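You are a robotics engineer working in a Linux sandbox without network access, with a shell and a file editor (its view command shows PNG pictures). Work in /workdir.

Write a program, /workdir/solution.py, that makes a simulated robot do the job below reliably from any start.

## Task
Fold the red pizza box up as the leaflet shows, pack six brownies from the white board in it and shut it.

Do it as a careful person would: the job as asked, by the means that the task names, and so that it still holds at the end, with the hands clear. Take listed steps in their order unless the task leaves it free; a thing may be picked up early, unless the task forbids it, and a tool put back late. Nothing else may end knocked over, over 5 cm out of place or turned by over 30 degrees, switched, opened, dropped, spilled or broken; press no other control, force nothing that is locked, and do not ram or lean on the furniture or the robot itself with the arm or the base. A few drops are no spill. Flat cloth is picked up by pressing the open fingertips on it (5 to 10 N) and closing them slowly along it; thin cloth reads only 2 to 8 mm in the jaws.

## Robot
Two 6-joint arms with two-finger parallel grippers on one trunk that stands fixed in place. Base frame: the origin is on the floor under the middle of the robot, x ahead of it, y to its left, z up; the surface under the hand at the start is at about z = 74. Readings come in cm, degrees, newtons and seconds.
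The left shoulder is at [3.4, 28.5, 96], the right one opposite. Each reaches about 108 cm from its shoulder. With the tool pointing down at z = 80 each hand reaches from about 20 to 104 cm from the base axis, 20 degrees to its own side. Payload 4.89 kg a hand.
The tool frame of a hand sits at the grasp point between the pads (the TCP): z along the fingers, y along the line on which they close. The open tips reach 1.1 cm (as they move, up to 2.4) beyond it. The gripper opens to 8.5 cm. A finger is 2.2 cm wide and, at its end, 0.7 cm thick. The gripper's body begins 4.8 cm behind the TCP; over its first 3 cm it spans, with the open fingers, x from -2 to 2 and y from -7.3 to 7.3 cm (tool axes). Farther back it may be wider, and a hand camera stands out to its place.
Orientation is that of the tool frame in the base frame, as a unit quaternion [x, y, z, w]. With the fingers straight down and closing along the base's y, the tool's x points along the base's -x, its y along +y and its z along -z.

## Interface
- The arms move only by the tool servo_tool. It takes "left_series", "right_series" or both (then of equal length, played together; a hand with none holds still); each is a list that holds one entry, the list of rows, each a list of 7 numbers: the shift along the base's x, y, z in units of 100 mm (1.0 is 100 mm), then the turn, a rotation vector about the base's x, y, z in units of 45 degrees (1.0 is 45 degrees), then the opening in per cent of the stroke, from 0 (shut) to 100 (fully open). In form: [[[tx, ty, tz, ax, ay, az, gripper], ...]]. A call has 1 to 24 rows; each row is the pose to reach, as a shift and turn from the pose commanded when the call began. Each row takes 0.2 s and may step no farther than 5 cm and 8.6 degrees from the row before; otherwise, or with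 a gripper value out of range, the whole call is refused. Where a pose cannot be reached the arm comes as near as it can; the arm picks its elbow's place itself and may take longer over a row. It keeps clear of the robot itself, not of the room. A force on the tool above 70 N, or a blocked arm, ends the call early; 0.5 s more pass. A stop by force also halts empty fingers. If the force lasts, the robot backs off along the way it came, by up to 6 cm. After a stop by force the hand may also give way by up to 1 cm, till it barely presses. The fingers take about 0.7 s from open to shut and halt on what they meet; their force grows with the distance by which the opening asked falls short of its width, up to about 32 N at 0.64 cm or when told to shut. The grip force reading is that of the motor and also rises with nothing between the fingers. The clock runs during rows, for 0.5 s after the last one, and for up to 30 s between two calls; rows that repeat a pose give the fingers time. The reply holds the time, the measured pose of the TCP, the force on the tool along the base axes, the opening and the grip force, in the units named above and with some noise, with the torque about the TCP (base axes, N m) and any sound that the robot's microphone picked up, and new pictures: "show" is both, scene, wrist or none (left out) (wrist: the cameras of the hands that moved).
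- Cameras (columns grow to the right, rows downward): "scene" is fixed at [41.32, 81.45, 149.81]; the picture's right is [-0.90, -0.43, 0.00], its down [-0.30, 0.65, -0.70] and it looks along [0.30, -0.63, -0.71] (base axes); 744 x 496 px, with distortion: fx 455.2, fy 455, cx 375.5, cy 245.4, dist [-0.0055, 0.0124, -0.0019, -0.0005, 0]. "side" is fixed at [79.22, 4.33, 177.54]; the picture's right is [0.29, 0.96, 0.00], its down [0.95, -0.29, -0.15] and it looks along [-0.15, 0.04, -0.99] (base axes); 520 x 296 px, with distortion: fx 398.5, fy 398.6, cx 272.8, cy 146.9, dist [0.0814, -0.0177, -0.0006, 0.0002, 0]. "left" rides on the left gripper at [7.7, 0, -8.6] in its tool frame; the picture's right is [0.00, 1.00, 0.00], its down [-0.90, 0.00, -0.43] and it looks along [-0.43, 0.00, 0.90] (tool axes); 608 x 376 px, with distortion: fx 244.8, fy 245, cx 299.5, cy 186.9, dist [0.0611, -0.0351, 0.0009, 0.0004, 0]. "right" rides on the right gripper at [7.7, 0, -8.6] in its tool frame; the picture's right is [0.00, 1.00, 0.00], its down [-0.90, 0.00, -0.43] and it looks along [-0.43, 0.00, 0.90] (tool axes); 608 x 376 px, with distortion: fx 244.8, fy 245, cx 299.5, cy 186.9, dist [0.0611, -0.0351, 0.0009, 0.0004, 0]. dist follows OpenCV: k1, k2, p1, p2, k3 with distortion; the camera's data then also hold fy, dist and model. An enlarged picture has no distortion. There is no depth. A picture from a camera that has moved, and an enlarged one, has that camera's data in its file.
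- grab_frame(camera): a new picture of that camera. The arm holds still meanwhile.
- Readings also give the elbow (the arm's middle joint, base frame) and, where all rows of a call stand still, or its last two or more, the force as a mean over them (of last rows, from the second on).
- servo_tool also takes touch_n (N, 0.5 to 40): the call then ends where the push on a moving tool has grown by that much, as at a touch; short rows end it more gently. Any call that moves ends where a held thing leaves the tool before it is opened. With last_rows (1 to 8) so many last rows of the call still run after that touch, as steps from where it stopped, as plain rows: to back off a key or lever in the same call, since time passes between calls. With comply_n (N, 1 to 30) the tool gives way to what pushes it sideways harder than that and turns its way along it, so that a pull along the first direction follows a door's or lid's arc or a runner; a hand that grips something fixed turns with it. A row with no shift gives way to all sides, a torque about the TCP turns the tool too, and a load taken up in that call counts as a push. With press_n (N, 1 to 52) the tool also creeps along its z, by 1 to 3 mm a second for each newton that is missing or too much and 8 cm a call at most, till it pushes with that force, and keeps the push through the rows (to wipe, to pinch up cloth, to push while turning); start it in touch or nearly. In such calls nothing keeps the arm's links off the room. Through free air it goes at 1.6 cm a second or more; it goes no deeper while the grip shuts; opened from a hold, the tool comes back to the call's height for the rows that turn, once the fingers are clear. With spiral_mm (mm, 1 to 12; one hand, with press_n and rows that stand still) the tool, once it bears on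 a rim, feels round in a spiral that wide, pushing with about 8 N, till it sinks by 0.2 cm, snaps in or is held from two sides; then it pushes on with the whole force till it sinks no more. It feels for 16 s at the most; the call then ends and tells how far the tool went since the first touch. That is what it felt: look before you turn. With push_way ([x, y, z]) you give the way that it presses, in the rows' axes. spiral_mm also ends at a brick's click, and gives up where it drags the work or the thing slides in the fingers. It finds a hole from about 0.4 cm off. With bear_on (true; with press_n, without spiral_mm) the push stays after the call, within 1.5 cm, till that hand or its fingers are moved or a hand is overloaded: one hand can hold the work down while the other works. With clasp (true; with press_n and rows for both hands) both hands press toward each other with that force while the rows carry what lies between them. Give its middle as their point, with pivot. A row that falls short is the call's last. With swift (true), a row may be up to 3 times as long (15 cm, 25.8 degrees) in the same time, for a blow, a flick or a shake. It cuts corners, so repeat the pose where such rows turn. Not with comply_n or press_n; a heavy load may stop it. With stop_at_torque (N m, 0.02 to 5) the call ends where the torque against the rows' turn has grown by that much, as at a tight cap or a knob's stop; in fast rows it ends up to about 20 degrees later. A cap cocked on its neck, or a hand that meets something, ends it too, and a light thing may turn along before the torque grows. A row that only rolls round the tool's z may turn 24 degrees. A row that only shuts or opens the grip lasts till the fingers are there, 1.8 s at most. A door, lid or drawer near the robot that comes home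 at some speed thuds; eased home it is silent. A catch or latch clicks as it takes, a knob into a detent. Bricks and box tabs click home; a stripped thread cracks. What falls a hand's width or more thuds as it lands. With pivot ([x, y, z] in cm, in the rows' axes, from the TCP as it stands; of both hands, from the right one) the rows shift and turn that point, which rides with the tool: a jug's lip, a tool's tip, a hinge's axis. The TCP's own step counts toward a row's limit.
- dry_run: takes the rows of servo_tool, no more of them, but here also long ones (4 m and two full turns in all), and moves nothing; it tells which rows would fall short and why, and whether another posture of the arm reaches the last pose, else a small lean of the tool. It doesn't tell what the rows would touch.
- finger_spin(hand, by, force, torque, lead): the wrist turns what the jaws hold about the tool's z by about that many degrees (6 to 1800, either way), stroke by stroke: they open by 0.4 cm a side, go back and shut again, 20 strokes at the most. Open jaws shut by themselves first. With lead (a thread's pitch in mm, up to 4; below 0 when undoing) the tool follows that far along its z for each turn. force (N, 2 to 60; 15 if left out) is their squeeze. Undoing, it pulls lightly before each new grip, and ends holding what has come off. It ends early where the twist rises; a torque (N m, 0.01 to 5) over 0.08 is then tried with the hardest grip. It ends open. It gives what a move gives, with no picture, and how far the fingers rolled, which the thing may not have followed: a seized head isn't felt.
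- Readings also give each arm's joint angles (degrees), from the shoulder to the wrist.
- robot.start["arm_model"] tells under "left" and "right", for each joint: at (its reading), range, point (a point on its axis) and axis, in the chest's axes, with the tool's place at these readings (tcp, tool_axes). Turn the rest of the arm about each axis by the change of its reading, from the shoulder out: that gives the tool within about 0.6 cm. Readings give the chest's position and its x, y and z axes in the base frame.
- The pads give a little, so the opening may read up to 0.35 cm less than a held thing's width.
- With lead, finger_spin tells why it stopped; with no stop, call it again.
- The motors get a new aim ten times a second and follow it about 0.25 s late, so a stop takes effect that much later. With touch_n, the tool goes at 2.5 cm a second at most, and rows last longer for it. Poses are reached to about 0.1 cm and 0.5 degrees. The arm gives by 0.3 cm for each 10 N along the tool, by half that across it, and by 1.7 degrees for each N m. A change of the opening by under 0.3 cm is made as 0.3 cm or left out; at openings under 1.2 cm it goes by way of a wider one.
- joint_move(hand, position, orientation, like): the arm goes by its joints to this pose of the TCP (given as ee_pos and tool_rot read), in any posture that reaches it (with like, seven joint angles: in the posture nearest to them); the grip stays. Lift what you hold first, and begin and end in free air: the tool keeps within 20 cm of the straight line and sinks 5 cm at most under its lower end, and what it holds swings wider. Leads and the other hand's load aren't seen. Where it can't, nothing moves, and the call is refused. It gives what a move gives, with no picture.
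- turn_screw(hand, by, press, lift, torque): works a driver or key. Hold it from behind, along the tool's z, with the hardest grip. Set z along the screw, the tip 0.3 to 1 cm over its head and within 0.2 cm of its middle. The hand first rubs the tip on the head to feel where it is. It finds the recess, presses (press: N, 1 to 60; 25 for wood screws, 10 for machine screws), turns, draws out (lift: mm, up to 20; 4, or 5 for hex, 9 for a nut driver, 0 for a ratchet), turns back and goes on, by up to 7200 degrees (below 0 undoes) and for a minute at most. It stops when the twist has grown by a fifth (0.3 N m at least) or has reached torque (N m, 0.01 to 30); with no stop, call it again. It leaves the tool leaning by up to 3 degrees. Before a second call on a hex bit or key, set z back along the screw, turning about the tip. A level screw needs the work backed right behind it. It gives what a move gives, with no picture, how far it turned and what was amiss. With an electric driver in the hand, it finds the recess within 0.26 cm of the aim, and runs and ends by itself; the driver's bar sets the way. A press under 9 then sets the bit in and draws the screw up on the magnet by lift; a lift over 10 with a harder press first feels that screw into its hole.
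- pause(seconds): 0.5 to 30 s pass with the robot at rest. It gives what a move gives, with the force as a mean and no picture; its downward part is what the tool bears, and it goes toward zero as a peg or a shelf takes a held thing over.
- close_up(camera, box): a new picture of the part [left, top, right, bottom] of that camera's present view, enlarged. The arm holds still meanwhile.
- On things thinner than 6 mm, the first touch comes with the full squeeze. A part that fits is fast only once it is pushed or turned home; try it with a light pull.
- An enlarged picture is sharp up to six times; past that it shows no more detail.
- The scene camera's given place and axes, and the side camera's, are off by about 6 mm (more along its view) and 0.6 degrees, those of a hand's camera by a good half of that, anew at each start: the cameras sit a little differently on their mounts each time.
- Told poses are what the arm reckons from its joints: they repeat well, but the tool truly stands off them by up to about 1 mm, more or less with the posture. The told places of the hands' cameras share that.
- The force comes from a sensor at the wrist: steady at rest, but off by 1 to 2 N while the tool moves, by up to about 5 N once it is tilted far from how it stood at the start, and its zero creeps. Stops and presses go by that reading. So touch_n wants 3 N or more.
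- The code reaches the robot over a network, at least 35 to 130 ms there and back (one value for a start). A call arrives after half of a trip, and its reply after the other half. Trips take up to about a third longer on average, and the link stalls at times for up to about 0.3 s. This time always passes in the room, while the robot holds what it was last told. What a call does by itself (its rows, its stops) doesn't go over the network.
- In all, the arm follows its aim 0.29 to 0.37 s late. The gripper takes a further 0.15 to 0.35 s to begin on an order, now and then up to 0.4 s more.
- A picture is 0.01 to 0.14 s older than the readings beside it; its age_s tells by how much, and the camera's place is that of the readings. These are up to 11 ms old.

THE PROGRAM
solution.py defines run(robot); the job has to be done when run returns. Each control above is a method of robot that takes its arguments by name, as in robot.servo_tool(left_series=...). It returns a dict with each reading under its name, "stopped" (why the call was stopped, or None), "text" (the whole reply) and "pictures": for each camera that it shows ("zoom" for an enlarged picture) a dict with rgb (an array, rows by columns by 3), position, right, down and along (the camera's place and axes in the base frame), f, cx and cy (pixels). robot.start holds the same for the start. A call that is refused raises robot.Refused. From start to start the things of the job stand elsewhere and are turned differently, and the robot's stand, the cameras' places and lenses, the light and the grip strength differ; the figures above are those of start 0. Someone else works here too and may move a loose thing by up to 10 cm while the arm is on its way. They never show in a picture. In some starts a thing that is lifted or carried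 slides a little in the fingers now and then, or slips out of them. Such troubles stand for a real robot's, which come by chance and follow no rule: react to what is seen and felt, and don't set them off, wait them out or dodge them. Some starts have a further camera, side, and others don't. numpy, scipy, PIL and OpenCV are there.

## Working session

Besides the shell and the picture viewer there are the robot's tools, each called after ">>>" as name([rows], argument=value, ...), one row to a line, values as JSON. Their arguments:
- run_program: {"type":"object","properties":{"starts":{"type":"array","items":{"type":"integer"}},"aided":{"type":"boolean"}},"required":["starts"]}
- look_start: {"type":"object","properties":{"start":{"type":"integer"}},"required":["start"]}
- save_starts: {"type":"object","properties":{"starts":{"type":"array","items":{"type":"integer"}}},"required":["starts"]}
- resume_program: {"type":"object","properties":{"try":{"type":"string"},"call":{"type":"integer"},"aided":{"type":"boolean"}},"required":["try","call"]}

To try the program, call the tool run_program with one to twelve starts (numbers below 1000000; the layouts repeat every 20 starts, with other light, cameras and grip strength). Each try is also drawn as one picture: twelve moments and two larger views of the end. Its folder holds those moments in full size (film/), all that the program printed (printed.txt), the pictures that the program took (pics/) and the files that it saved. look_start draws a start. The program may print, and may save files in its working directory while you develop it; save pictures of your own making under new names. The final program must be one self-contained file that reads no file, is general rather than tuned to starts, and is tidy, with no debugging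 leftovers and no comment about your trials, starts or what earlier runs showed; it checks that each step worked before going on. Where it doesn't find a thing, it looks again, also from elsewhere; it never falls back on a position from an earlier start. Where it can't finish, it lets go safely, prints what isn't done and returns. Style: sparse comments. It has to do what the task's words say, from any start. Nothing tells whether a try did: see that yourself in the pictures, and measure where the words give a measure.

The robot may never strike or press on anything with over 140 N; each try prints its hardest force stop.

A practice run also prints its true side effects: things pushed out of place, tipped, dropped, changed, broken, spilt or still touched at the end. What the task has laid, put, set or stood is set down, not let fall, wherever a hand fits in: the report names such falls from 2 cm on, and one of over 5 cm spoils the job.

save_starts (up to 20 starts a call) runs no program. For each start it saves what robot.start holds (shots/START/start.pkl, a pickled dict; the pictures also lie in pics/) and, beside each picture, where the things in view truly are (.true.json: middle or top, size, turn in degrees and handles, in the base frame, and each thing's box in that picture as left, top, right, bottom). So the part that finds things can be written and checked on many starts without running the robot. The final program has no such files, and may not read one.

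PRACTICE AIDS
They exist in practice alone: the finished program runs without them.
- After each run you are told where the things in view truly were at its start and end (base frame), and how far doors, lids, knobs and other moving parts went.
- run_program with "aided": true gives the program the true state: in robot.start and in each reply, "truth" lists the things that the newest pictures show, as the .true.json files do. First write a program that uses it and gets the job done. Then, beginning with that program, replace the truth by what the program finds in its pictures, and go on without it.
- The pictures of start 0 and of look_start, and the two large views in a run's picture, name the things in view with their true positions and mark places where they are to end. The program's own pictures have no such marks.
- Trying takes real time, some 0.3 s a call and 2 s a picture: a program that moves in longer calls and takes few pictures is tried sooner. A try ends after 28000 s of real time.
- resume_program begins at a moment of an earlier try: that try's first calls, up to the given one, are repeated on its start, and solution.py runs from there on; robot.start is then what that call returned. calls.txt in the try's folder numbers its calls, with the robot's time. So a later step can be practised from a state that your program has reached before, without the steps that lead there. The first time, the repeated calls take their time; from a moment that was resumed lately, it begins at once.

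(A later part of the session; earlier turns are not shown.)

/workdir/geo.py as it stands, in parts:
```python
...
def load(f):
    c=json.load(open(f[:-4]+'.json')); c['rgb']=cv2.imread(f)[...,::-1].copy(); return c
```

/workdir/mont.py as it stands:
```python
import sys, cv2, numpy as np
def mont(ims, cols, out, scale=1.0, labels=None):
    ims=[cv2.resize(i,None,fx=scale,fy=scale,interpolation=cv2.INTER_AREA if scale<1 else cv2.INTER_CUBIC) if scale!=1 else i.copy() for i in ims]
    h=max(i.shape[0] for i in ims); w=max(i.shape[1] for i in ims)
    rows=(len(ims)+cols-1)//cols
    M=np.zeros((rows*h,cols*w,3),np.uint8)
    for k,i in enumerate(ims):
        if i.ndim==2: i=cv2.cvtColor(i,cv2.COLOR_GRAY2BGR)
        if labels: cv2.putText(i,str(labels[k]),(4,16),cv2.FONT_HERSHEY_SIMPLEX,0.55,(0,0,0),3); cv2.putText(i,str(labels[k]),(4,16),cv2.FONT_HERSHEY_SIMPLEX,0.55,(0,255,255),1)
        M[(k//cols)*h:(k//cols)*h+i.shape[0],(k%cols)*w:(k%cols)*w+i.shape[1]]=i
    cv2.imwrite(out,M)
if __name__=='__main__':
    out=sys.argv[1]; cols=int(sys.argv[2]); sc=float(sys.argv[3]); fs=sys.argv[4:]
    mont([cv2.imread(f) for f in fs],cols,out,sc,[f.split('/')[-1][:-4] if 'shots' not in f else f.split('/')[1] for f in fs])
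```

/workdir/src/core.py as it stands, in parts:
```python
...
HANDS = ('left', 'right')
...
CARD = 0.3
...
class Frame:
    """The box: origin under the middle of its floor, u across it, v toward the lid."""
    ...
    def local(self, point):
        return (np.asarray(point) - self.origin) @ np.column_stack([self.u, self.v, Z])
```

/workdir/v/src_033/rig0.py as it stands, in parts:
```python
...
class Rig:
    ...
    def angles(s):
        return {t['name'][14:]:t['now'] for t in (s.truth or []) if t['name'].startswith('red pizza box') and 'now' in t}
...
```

View /workdir/v/a.png

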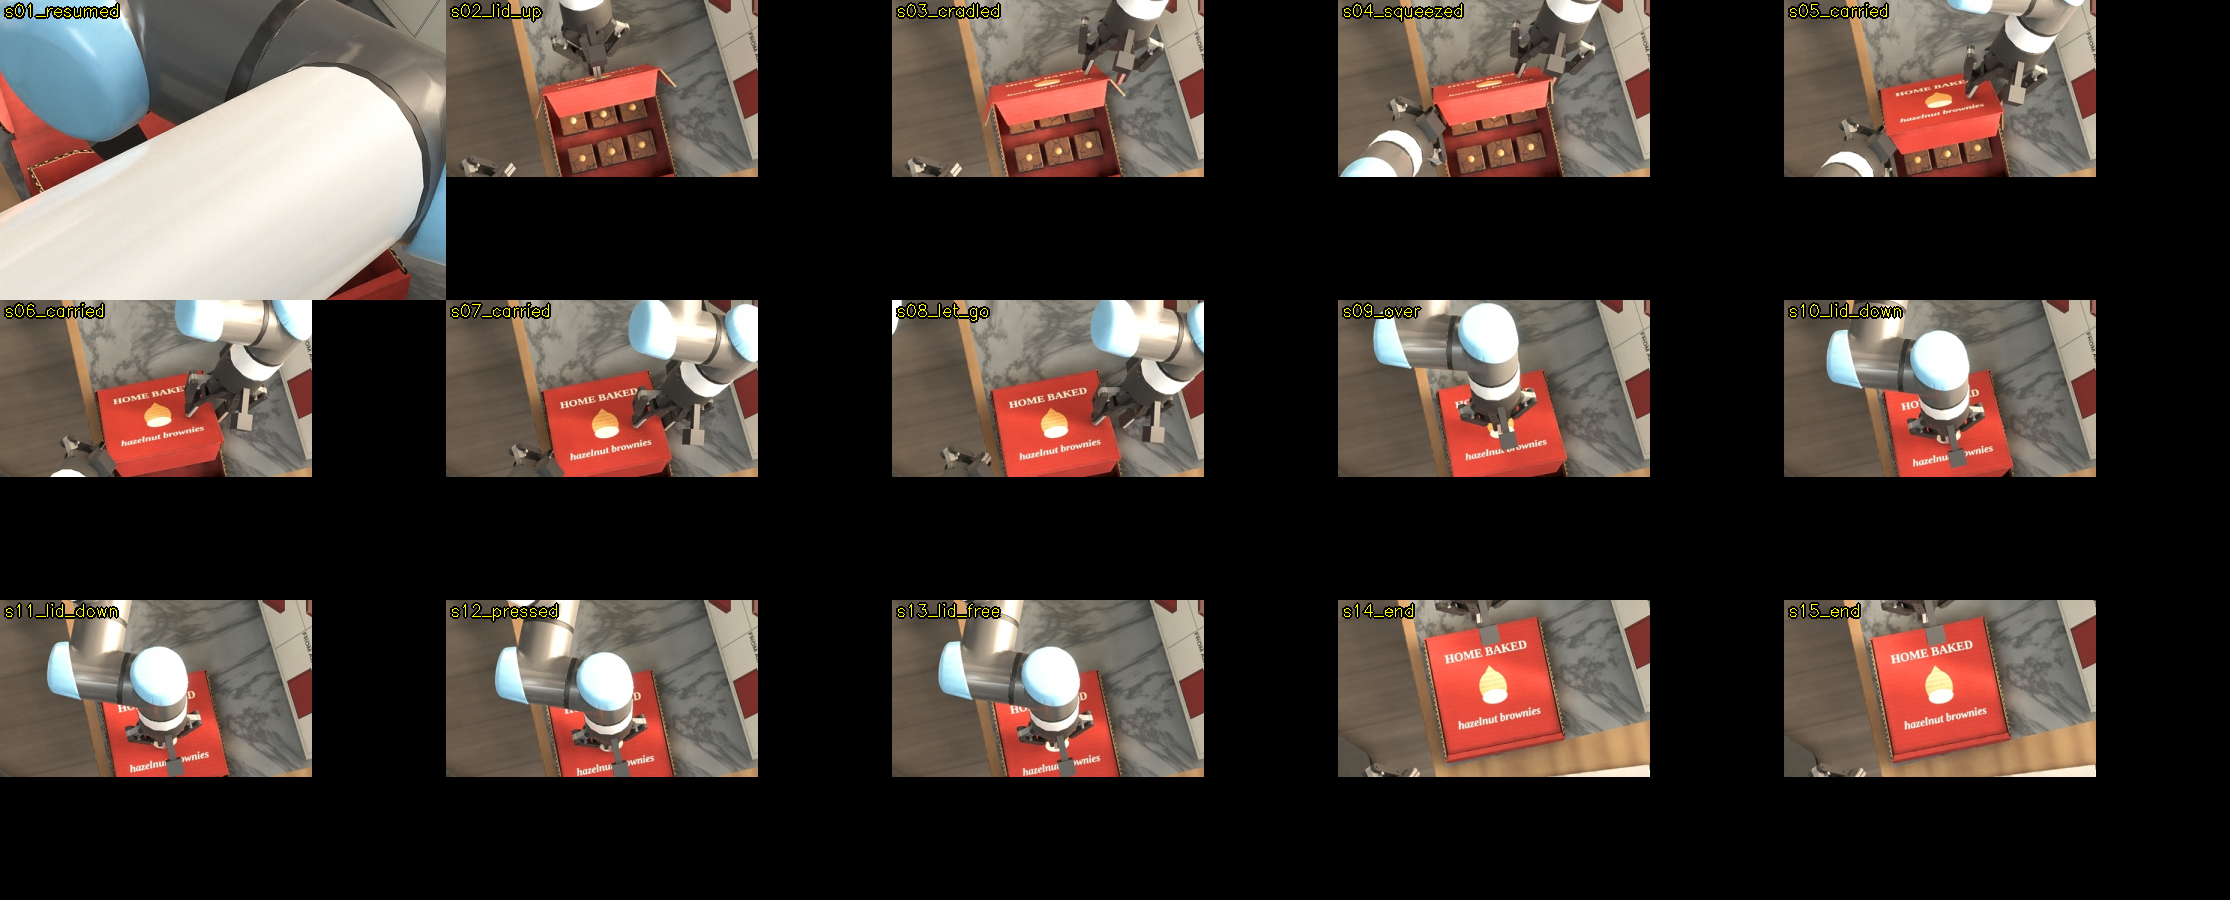

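```bash
cd /workdir
cp -r src v/src_037; ls runs/034_start7/*.pkl | xargs -n1 basename | tr '\n' ' '; python3 - <<'E'
import pickle,glob,cv2,numpy as np,sys
sys.path.insert(0,'/workdir')
from mont import mont
ims=[];lab=[]
for f in sorted(glob.glob('/workdir/runs/034_start7/rec*.pkl')):
    r=pickle.load(open(f,'rb'))
    n=int(f.split('rec')[-1][:2])
    want={1:'lr',2:'l',3:'lr',4:'l',5:'l',7:'l',8:'l',9:'r',10:'r',11:'r',12:'l',13:'l',14:'r',15:'r',16:'r',18:'r',21:'r'}.get(n,'')
    for h,p in r['pics'].items():
        if h[0] in want: ims.append(cv2.imdecode(p['png'],1)); lab.append(f"{n} {r['tag']} {h[0]}")
print({k:v for k,v in p.items() if k!='png'})
mont(ims,4,'/workdir/v/a.png',0.72,lab)
E
```

```text
rec01_survey.pkl rec02_cal.pkl rec03_cal.pkl rec04_held.pkl rec05_side.pkl rec06_squared.pkl rec07_sides.pkl rec08_back_ears.pkl rec09_swapped.pkl rec10_ears.pkl rec11_raised.pkl rec12_dragged.pkl rec13_wings.pkl rec14_lid_up.pkl rec15_board.pkl rec16_over_brownie.pkl rec17_over_brownie.pkl rec18_placed.pkl rec19_board.pkl rec20_placed.pkl rec21_packed.pkl rec22_shut.pkl {'position': array([ 18.27, -20.27, 110.5 ]), 'right': array([-0.2354,  0.9716, -0.0234]), 'down': array([0.5852, 0.1609, 0.7947]), 'along': array([ 0.7759,  0.1735, -0.6065]), 'f': 244.8, 'cx': 299.5, 'cy': 186.9, 'fy': 245.0, 'dist': array([ 0.0611, -0.0351,  0.0009,  0.0004,  0.    ]), 'model': 'radial', 'age_s': 0.074}
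```

View /workdir/v/a.png

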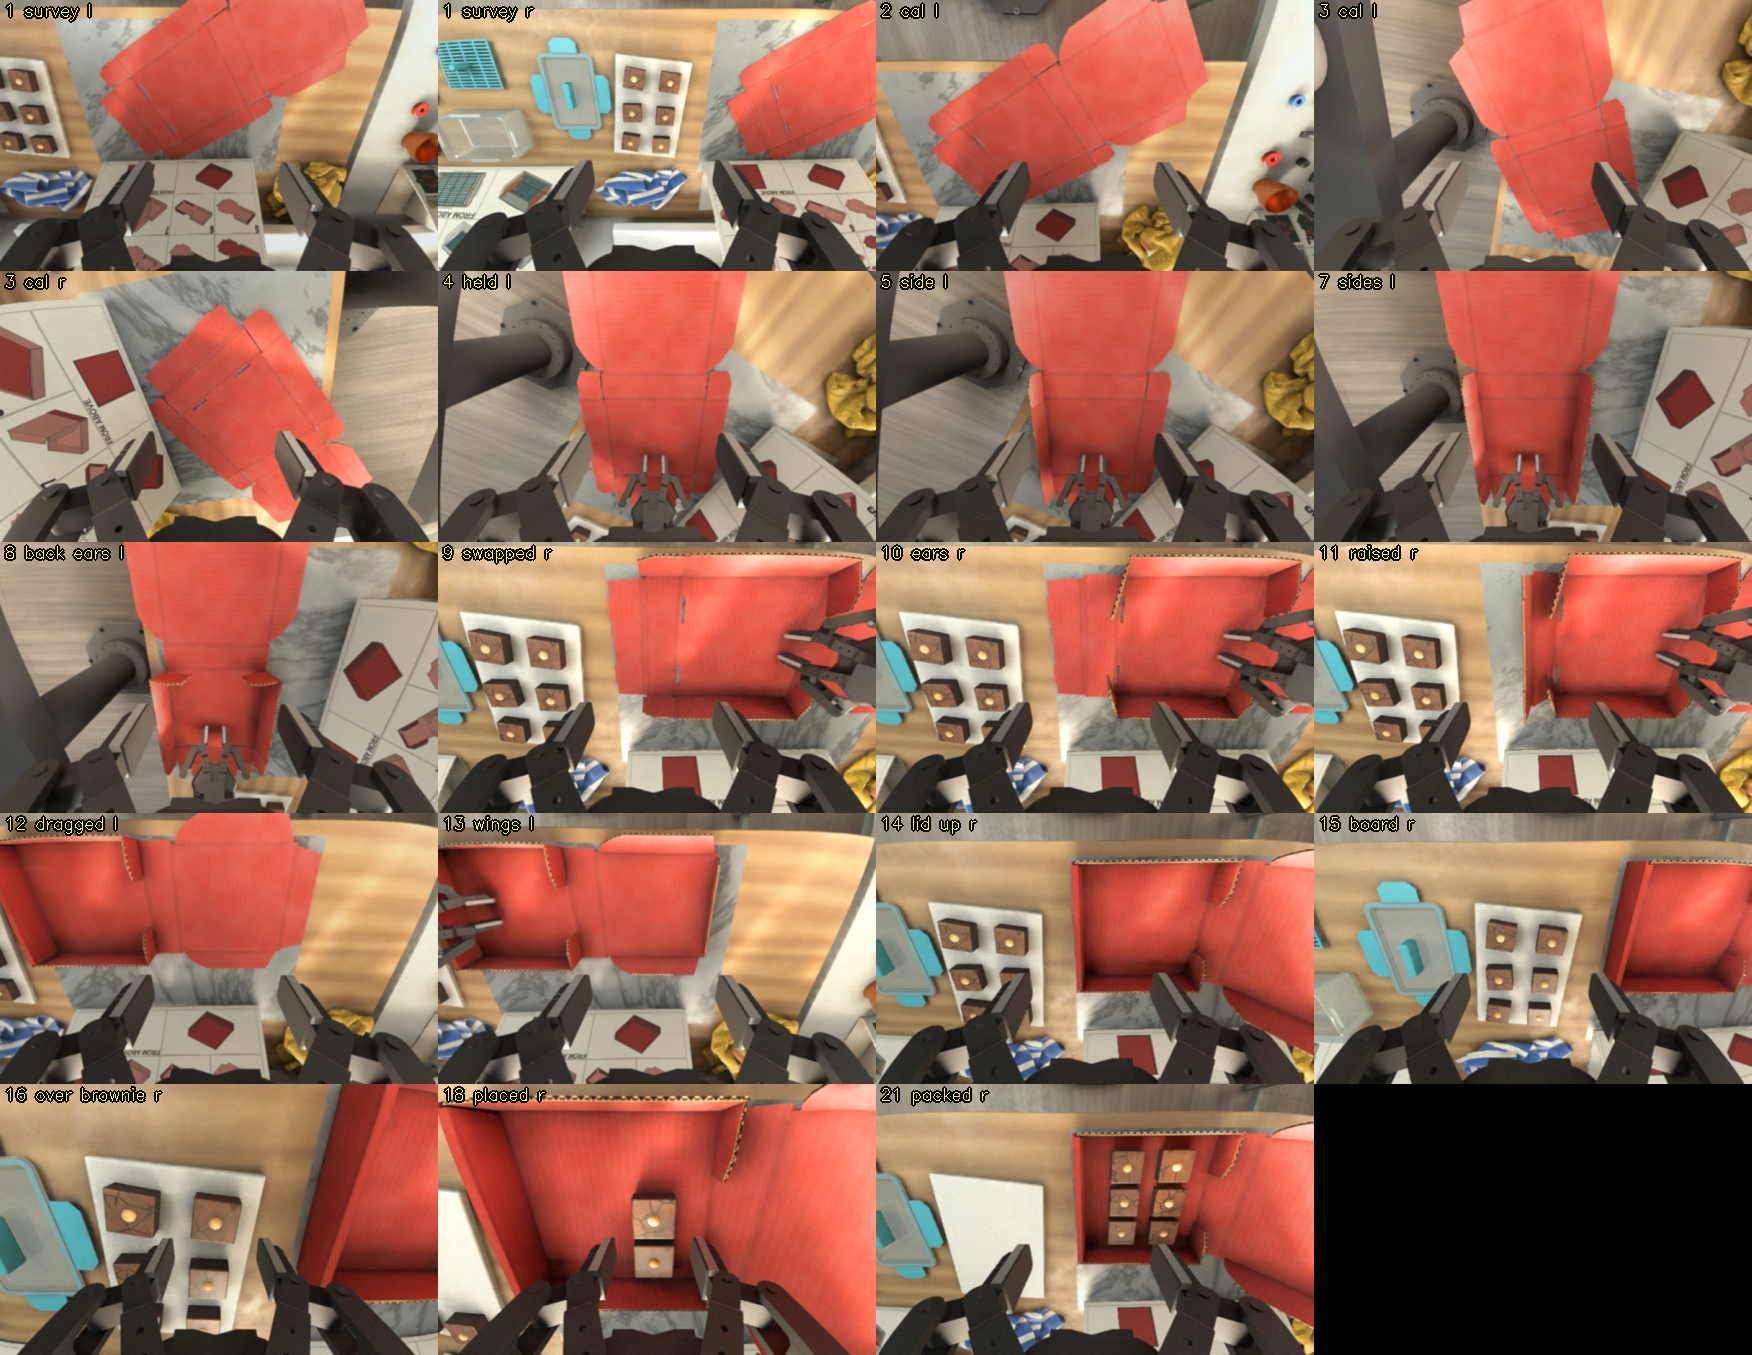

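```bash
cd /workdir; cat > src/see.py <<'E'

TABLE = 74.0
SIDE_U, END_V, EAR_V, WALL = 9.65, 10.15, 9.82, 4.8
TOP_V, INNER_V, INNER = 14.95, 15.6, 4.75
LID_V, LID_LENGTH, WING_U, WING, FLAP = 14.95, 19.35, 9.25, 3.95, 4.0
BROWNIE, BROWNIE_HEIGHT, BOARD = 4.5, 2.5, 1.0


def blank():
    """The flat box as convex panels: name, parent, a point of the crease, the way out from it, outline."""
    def across(half0, v0, half1, v1):
        return [(-half0, v0), (half0, v0), (half1, v1), (-half1, v1)]

    lid_end = LID_V + LID_LENGTH
    panels = [('floor', None, (0, 0), (1, 0), across(SIDE_U, -END_V, SIDE_U, END_V)),
              ('front', 'floor', (0, -END_V), (0, -1), across(9.8, -END_V, 9.8, -TOP_V)),
              ('top', 'front', (0, -TOP_V), (0, -1), across(9.35, -TOP_V, 9.35, -INNER_V)),
              ('inner', 'top', (0, -INNER_V), (0, -1), across(9.35, -INNER_V, 9.1, -INNER_V - INNER)),
              ('back', 'floor', (0, END_V), (0, 1), across(SIDE_U, END_V, SIDE_U, LID_V)),
              ('lid', 'back', (0, LID_V), (0, 1), across(WING_U, LID_V, WING_U, lid_end)),
              ('flap', 'lid', (0, lid_end), (0, 1), across(8.75, lid_end, 7.6, lid_end + FLAP))]
    for side, s in (('near', -1), ('far', 1)):
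        def mirrored(*points):
            return [(s * u, v) for u, v in points]

        rim = SIDE_U + WALL
        panels += [
            (f'{side} wall', 'floor', (s * SIDE_U, 0), (s, 0), mirrored((SIDE_U, -EAR_V), (rim, -EAR_V), (rim, EAR_V), (SIDE_U, EAR_V))),
            (f'{side} front ear', f'{side} wall', (0, -EAR_V), (0, -1), mirrored((9.95, -EAR_V), (14.3, -EAR_V), (14.3, -13.85), (13.3, -15.85), (9.95, -15.85))),
            (f'{side} back ear', f'{side} wall', (0, EAR_V), (0, 1), mirrored((9.95, EAR_V), (14.3, EAR_V), (14.3, 13.35), (13.3, 15.35), (9.95, 15.35))),
            (f'{side} wing', 'lid', (s * WING_U, 0), (s, 0), mirrored((WING_U, 15.7), (11.2, 16.3), (12.6, 17.8), (13.2, 20), (13.2, 32.3), (WING_U, 33.7))),
            (f'{side} tab', 'inner', (0, -20.35), (0, -1), mirrored((3.7, -20.35), (7, -20.35), (6.8, -20.65), (3.9, -20.65)))]
    return panels


class Panel:
    def __init__(self, name, parent, crease, out, outline, creases):
        self.name, self.parent, self.crease = name, parent, np.array([*crease, CARD / 2])
        self.axis = np.cross([*out, 0], Z)
        corners = np.array([(*c, 0) for c in outline], float)
        planes, cut, points, tangents = [(0, 0, 1, CARD), (0, 0, -1, 0)], [False, False], [], []
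        for a, b in zip(corners, np.roll(corners, -1, 0)):
            length = np.linalg.norm(b - a)
            normal = np.cross(b - a, Z) / length
            normal *= np.sign(normal @ (a - corners.mean(0)))
            planes.append((*normal, normal @ a))
            cut.append(not any(np.abs((np.array([a, b])[:, :2] - at) @ way).max() < 0.01 for at, way in creases))
            count = int(length / 0.9)
            for height in (0, CARD):
                points += [a + (b - a) * (k + 0.5) / count + height * Z for k in range(count)]
                tangents += [(b - a) / length] * count
        self.planes, self.cut = np.array(planes, float), np.array(cut)
        self.points, self.tangents = np.array(points), np.array(tangents)


PANELS = [Panel(*panel, [(np.array(p[2]), p[3]) for p in blank() if p[1] and panel[0] in p[:2]]) for panel in blank()]
CREASES = [panel.name for panel in PANELS[1:] if 'tab' not in panel.name]


def unfold(box, angles):
    """Each panel's rotation and offset from the flat blank to the room."""
    places = {}
    for panel in PANELS:
        if panel.parent is None:
            places[panel.name] = np.column_stack([box.u, box.v, Z]), box.origin
            continue
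        rotation, offset = places[panel.parent]
        fold = cv2.Rodrigues(panel.axis * np.radians(angles.get(panel.name, 0.0)))[0]
        places[panel.name] = rotation @ fold, offset + rotation @ (panel.crease - fold @ panel.crease)
    return places


def cast(places, eye, rays):
    """For each ray: how far away it meets the card, and whether that is a red face rather than a cut edge."""
    depth, red = np.full(len(rays), np.inf), np.zeros(len(rays), bool)
    for panel in PANELS:
        rotation, offset = places[panel.name]
        normals = panel.planes[:, :3] @ rotation.T
        slope = rays @ normals.T + 1e-9
        reach = (panel.planes[:, 3] + normals @ (offset - eye)) / slope
        entries = np.where(slope < 0, reach, -np.inf)
        entry = entries.max(1)
        hit = (entry > 0) & (entry < np.where(slope > 0, reach, np.inf).min(1)) & (entry < depth)
        depth[hit], red[hit] = entry[hit], ~panel.cut[entries[hit].argmax(1)]
    return depth, red


class View:
    """A hand camera's picture. `mount` is how the camera sits off its told place: shift (cm) and turn (degrees)."""

    def __init__(self, hand, picture, mount):
        self.hand, self.picture = hand, picture
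        self.rgb = cv2.GaussianBlur(picture['rgb'].astype(np.float32), (0, 0), 0.7)
        r, g, b = self.rgb.transpose(2, 0, 1)
        self.redness = r - 2 * g + b
        self.red = (self.redness > 14) & ((r + 8) * (b + 8) > 1.4 * (g + 8) ** 2)
        self.dark = (self.rgb.max(2) < 75) & ~self.red
        self.remount(mount)

    def remount(self, mount):
        axes = np.array([self.picture[key] for key in ('right', 'down', 'along')], float)
        self.eye = self.picture['position'] + mount[:3] @ axes
        self.axes = cv2.Rodrigues(np.radians(mount[3:]))[0] @ axes

    def project(self, points):
        picture, seen = self.picture, (points - self.eye) @ self.axes.T
        x, y = (seen[..., k] / np.maximum(seen[..., 2], 1e-3) for k in (0, 1))
        k1, k2, p1, p2, k3 = picture.get('dist', np.zeros(5))
        r2 = np.minimum(x * x + y * y, 2.4)
        gain = 1 + r2 * (k1 + r2 * (k2 + r2 * k3))
        x, y = x * gain + 2 * p1 * x * y + p2 * (r2 + 2 * x * x), y * gain + p1 * (r2 + 2 * y * y) + 2 * p2 * x * y
        return np.stack([picture['cx'] + picture['f'] * x, picture['cy'] + picture.get('fy', picture['f']) * y], -1)

    def on_level(self, pixel, z):
        picture = self.picture
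        lens = np.array([[picture['f'], 0, picture['cx']], [0, picture.get('fy', picture['f']), picture['cy']], [0, 0, 1]])
        plain = cv2.undistortPoints(np.array([[pixel]], float), lens, np.array(picture.get('dist', np.zeros(5)), float))
        ray = np.append(plain.ravel(), 1) @ self.axes
        return self.eye + ray * (z - self.eye[2]) / ray[2]

    def sample(self, image, pixels):
        """The image at these pixels (rows by columns by 2); not a number outside it."""
        pixels = np.clip(pixels, -9, 9999).astype(np.float32)
        return cv2.remap(image.astype(np.float32), pixels[..., 0], pixels[..., 1], cv2.INTER_LINEAR, borderValue=[np.nan] * 3)

    def outline(self, places, names=None):
        """The model's points where red should end: panel, flat point, pixel and the way out of the red."""
        chosen = [(k, panel) for k, panel in enumerate(PANELS) if names is None or panel.name in names]
        owner = np.concatenate([np.full(len(panel.points), k) for k, panel in chosen])
        flat = np.concatenate([panel.points for _, panel in chosen])
        points = placed(places, owner, flat)
        tangents = placed(places, owner, flat + np.concatenate([panel.tangents for _, panel in chosen])) - points
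        rays = points - self.eye
        step = np.cross(rays, tangents)
        step *= (np.linalg.norm(rays, axis=1) / np.linalg.norm(step, axis=1) / self.picture['f'])[:, None]
        (depth0, red0), (depth1, red1) = (cast(places, self.eye, rays + s * step) for s in (-0.4, 0.4))
        beyond0, beyond1 = (cast(places, self.eye, rays + s * step)[1] for s in (-1.8, 1.8))
        keep = (red0 != red1) & (red0 == beyond0) & (red1 == beyond1) & (np.abs(np.minimum(depth0, depth1) - 1) < 0.02)
        pixels = self.project(points)
        along = self.project(points + 0.05 * tangents) - pixels
        outward = along[:, ::-1] * [1, -1] / (np.linalg.norm(along, axis=1, keepdims=True) + 1e-9)
        outward *= (np.sign((outward * (self.project(points + step) - pixels)).sum(1)) * np.where(red0, 1, -1))[:, None]
        keep &= ((pixels > 4) & (pixels < np.array(self.red.shape[::-1]) - 5)).all(1)
        return owner[keep], flat[keep], pixels[keep], outward[keep]

    def red_ends(self, pixels, outward, span):
        """How far along each way the red really ends, within `span` pixels; not a number where it doesn't."""
        if not len(pixels):
            return np.zeros(0)
        ways = np.arange(-span - 2.5, span + 2.6, 0.5)
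        profile = self.sample(self.redness, pixels[:, None] + ways[:, None] * outward[:, None])
        inside, outside = profile[:, :-8], profile[:, 8:]
        drop = profile[:, 2:-6] - profile[:, 6:-2]
        ways, before, after, here = ways[5:-5], drop[:, :-2], drop[:, 2:], drop[:, 1:-1]
        ends = (here >= before) & (here > after) & (inside > 22)[:, 1:-1] & (outside < 0.65 * inside)[:, 1:-1]
        best = np.where(ends, np.abs(ways), np.inf).argmin(1)
        pick = np.arange(len(pixels)), best
        with np.errstate(all='ignore'):
            fine = 0.25 * (after[pick] - before[pick]) / (2 * here[pick] - before[pick] - after[pick])
        return np.where(ends.any(1), ways[best] + fine, np.nan)


def placed(places, owner, flat):
    rotations, offsets = (np.array([places[panel.name][k] for panel in PANELS]) for k in (0, 1))
    return np.einsum('nij,nj->ni', rotations[owner], flat) + offsets[owner]


def fit(views, box, angles, slack, mounts=None, spans=(14, 7, 3.5, 2)):
    """Moves the box, its creases (each within about its slack) and, if given, the mounts onto the red's outline."""
    names = [name for name in CREASES if slack.get(name)]
    hands = sorted(mounts or ())
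    start = np.array([*box.origin[:2], box.yaw, *(angles[name] for name in names), *np.zeros(6 * len(hands))])
    spread = np.array([3, 3, 10, *(slack[name] for name in names), *np.tile([0.4, 0.4, 0.4, 0.5, 0.5, 0.5], len(hands))])

    def state(x):
        moved = dict(zip(hands, x[3 + len(names):].reshape(-1, 6)))
        for view in views if moved else ():
            view.remount(moved[view.hand])
        return Frame(*x[:3], TABLE), {**angles, **dict(zip(names, x[3:]))}, moved

    def misses(x):
        places = unfold(*state(x)[:2])
        return np.concatenate([((view.project(placed(places, owner, flat)) - ends) * outward).sum(1)
                               for view, (owner, flat, ends, outward) in zip(views, matches)])

    x = start.copy()
    for span in spans:
        places, matches, expected = unfold(*state(x)[:2]), [], 0
        for view in views:
            owner, flat, pixels, outward = view.outline(places)
            way = view.red_ends(pixels, outward, span)
            found = np.isfinite(way)
            matches.append((owner[found], flat[found], (pixels + way[:, None] * outward)[found], outward[found]))
            expected += len(owner)
        miss = misses(x)
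        slopes = np.column_stack([(misses(x + 0.01 * step) - miss) / 0.01 for step in np.eye(len(x))])
        change = np.zeros(len(x))
        for scale in np.geomspace(span, max(span / 6, 0.5), 6):
            weights = 0.3 / (scale ** 2 + (miss + slopes @ change) ** 2)
            firmness = slopes.T @ (slopes * weights[:, None]) + np.diag(spread ** -2.0)
            change = -np.linalg.solve(firmness, slopes.T @ (weights * miss) + (x - start) / spread ** 2)
        x = x + change
    agreeing = (np.abs(misses(x)) < 1).sum()
    doubt = np.sqrt(np.diag(np.linalg.inv(firmness)))
    return (*state(x), agreeing / max(expected, 1), doubt)


def table_grid(centre, half, pitch):
    ticks = np.arange(-half, half + pitch / 2, pitch)
    return np.stack([*np.meshgrid(centre[0] + ticks, centre[1] + ticks, indexing='ij'), np.full((len(ticks),) * 2, TABLE + CARD)], -1)


def search(view, box, angles, reach, turns):
    """The place within `reach` of the expected one where the box's silhouette best covers the red."""
    pitch, half = 0.6, 48
    grid = table_grid(box.origin, half, pitch)
    covered = np.isfinite(cast(unfold(box, angles), view.eye, grid.reshape(-1, 3) - view.eye)[0])
    shape = covered.reshape(grid.shape[:2]).astype(np.float32)
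    shape = 2 * shape - cv2.dilate(shape, np.ones((9, 9), np.uint8))
    wide = table_grid(box.origin, half + reach, pitch)
    seen = np.nan_to_num(view.sample(np.where(view.red, 1, np.where(view.dark, 0, -1)), view.project(wide)))
    best = []
    for yaw in turns:
        turned = cv2.warpAffine(shape, cv2.getRotationMatrix2D(((len(shape) - 1) / 2,) * 2, float(yaw), 1), shape.shape)
        _, score, _, (column, row) = cv2.minMaxLoc(cv2.matchTemplate(seen, turned, cv2.TM_CCORR))
        best.append((score, *(box.origin[:2] + np.array([row, column]) * pitch - reach), box.yaw + yaw))
    return Frame(*max(best)[1:], TABLE)
E
cat > v/lib.py <<'E'
import pickle,glob,sys,time
sys.path.insert(0,'/workdir')
exec(open('/workdir/src/core.py').read()); exec(open('/workdir/src/see.py').read())
from mont import mont
np.set_printoptions(precision=2,suppress=True,linewidth=200)
NAMES={'left side':'near wall','right side':'far wall','left front ear':'near front ear','right front ear':'far front ear','left back ear':'near back ear','right back ear':'far back ear','front wall':'front','wall top':'top','inner wall':'inner','back wall':'back','lid':'lid','left lid wing':'near wing','right lid wing':'far wing','lid flap':'flap'}
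def true_state(truth):
    T={t['name']:t for t in truth}; b=T.get('red pizza box')
    ang={NAMES[k[14:]]:t['now'] for k,t in T.items() if k[14:] in NAMES and k.startswith('red') and 'now' in t}
    if b is None: return None,ang
    c=np.array(b['centre'][:2]); a=np.radians(b['yaw']); num=den=0
    for k,t in T.items():
        if k.startswith('red') and 'pivot' in t:
            d=np.array(t['pivot'][:2])-c; v=d@[-np.sin(a),np.cos(a)]; u=d@[np.cos(a),np.sin(a)]
            if 'wall' in k or k.endswith('lid'): num+=-u*v; den+=v*v
            elif 'side' in k: num+=u*v; den+=u*u
    a+=np.clip(num/max(den,1),-0.009,0.009)
    return Frame(c[0],c[1],np.degrees(a),74),ang
def rec(run,n):
    r=pickle.load(open(glob.glob(f'/workdir/runs/{run}/rec{n:02d}_*.pkl')[0],'rb'))
    for p in r['pics'].values(): p['rgb']=cv2.imdecode(p['png'],1)[...,::-1].copy()
    return r
def draw(view,box,angles,scale=2,span=2):
    im=cv2.resize(view.picture['rgb'][...,::-1].copy(),None,fx=scale,fy=scale,interpolation=cv2.INTER_CUBIC)
    o,f,px,n=view.outline(unfold(box,angles)); w=view.red_ends(px,n,span)
    for p,d in zip(px,w): cv2.circle(im,tuple(((p+0.5)*scale*16-8).astype(int)),24,(0,255,0) if abs(d)<1 else (0,255,255) if np.isfinite(d) else (255,0,0),-1,cv2.LINE_AA,4)
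    return im
FLAT={n:0.0 for n in CREASES}
E
cat > v/t1.py <<'E'
exec(open('/workdir/v/lib.py').read())
res={}
for run in ('034_start7','034_start11','034_start31','034_start51','034_start4','034_start1'):
    R=[rec(run,n) for n in (1,2,3)]
    views=[View(h,r['pics'][h],np.zeros(6)) for r in R for h in HANDS]
    tb,_=true_state(R[1]['truth']+R[2]['truth'])
    t=time.time(); b=search(views[0],Frame(55,22,0,74),FLAT,24,range(-180,180,4)); t1=time.time()-t
    b1,a,_,q1,d=fit(views[:1],b,FLAT,{})
    t=time.time(); b2,a,m,q,d=fit(views,b1,FLAT,{},{h:0 for h in HANDS},spans=(10,5,3,2,2))
    print(run,'search',b.origin[:2]-tb.origin[:2],round(b.yaw-tb.yaw,1),round(t1,1),'| one',b1.origin[:2]-tb.origin[:2],round(q1,2),'| cal',b2.origin[:2]-tb.origin[:2],round(b2.yaw-tb.yaw,2),round(q,2),round(time.time()-t,1),m['left'],m['right'])
    pickle.dump(m,open(f'/workdir/runs/{run}/mounts.pkl','wb'))
    if run.endswith('t4'): mont([draw(views[k],b2,FLAT) for k in (2,5)],1,'/workdir/v/a.png')
    P=unfold(b2,FLAT)
    for v in views:
        o,f,px,n=v.outline(P); w=v.red_ends(px,n,5)
        for k,ff,p,nn,ww in zip(o,f,px,n,w):
            if np.isfinite(ww):
                z=74+ff[2]; q=b2.local(v.on_level(p+ww*nn,z)); res.setdefault((PANELS[k].name,round(ff[0],2),round(ff[1],2)),[]).append(q[:2])
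pickle.dump(res,open('/workdir/v/res.pkl','wb'))
E
python3 v/t1.py
```

```text
034_start7 search [-0.1  0. ] -2.5 0.3 | one [-0.26  0.05] 0.94 | cal [-0.03  0.12] -0.14 0.87 0.5 [ 0.33  0.37  0.02 -0.15  0.26  0.03] [ 0.05  0.16 -0.56  0.14  0.12 -0.25]
034_start11 search [0. 0.] 0.5 0.3 | one [-0.05  0.1 ] 0.83 | cal [0.1  0.14] 0.07 0.88 0.5 [ 0.17  0.19 -0.17  0.04  0.15 -0.06] [ 0.03  0.02 -0.18  0.01 -0.29 -0.3 ]
034_start31 search [0. 0.] 0.5 0.3 | one [-0.17 -0.09] 0.81 | cal [ 0.06 -0.07] 0.04 0.9 0.5 [-0.1   0.07 -0.13  0.29 -0.09 -0.15] [ 0.18  0.03  0.04 -0.04 -0.21  0.03]
034_start51 search [0.  0.6] 0.5 0.2 | one [-0.12  0.49] 0.93 | cal [-0.2  -0.09] -0.2 0.86 0.5 [-0.08 -0.31 -0.    0.3   0.5  -0.07] [-0.1   0.62 -0.15  0.16  0.19  0.15]
034_start4 search [ 0.2 -0.3] 0.7 0.3 | one [-0.13 -0.23] 0.59 | cal [0.06 0.03] 0.18 0.88 0.5 [ 0.32  0.07  0.52 -0.08  0.01  0.16] [ 0.24 -0.03  0.09  0.44 -0.32  0.22]
034_start1 search [-0.3  0. ] -0.8 0.5 | one [-0.24  0.12] 0.84 | cal [0.03 0.01] -0.03 0.9 0.6 [-0.13  0.33 -0.12  0.    0.07 -0.22] [ 0.15 -0.13 -0.12  0.12 -0.    0.12]
```

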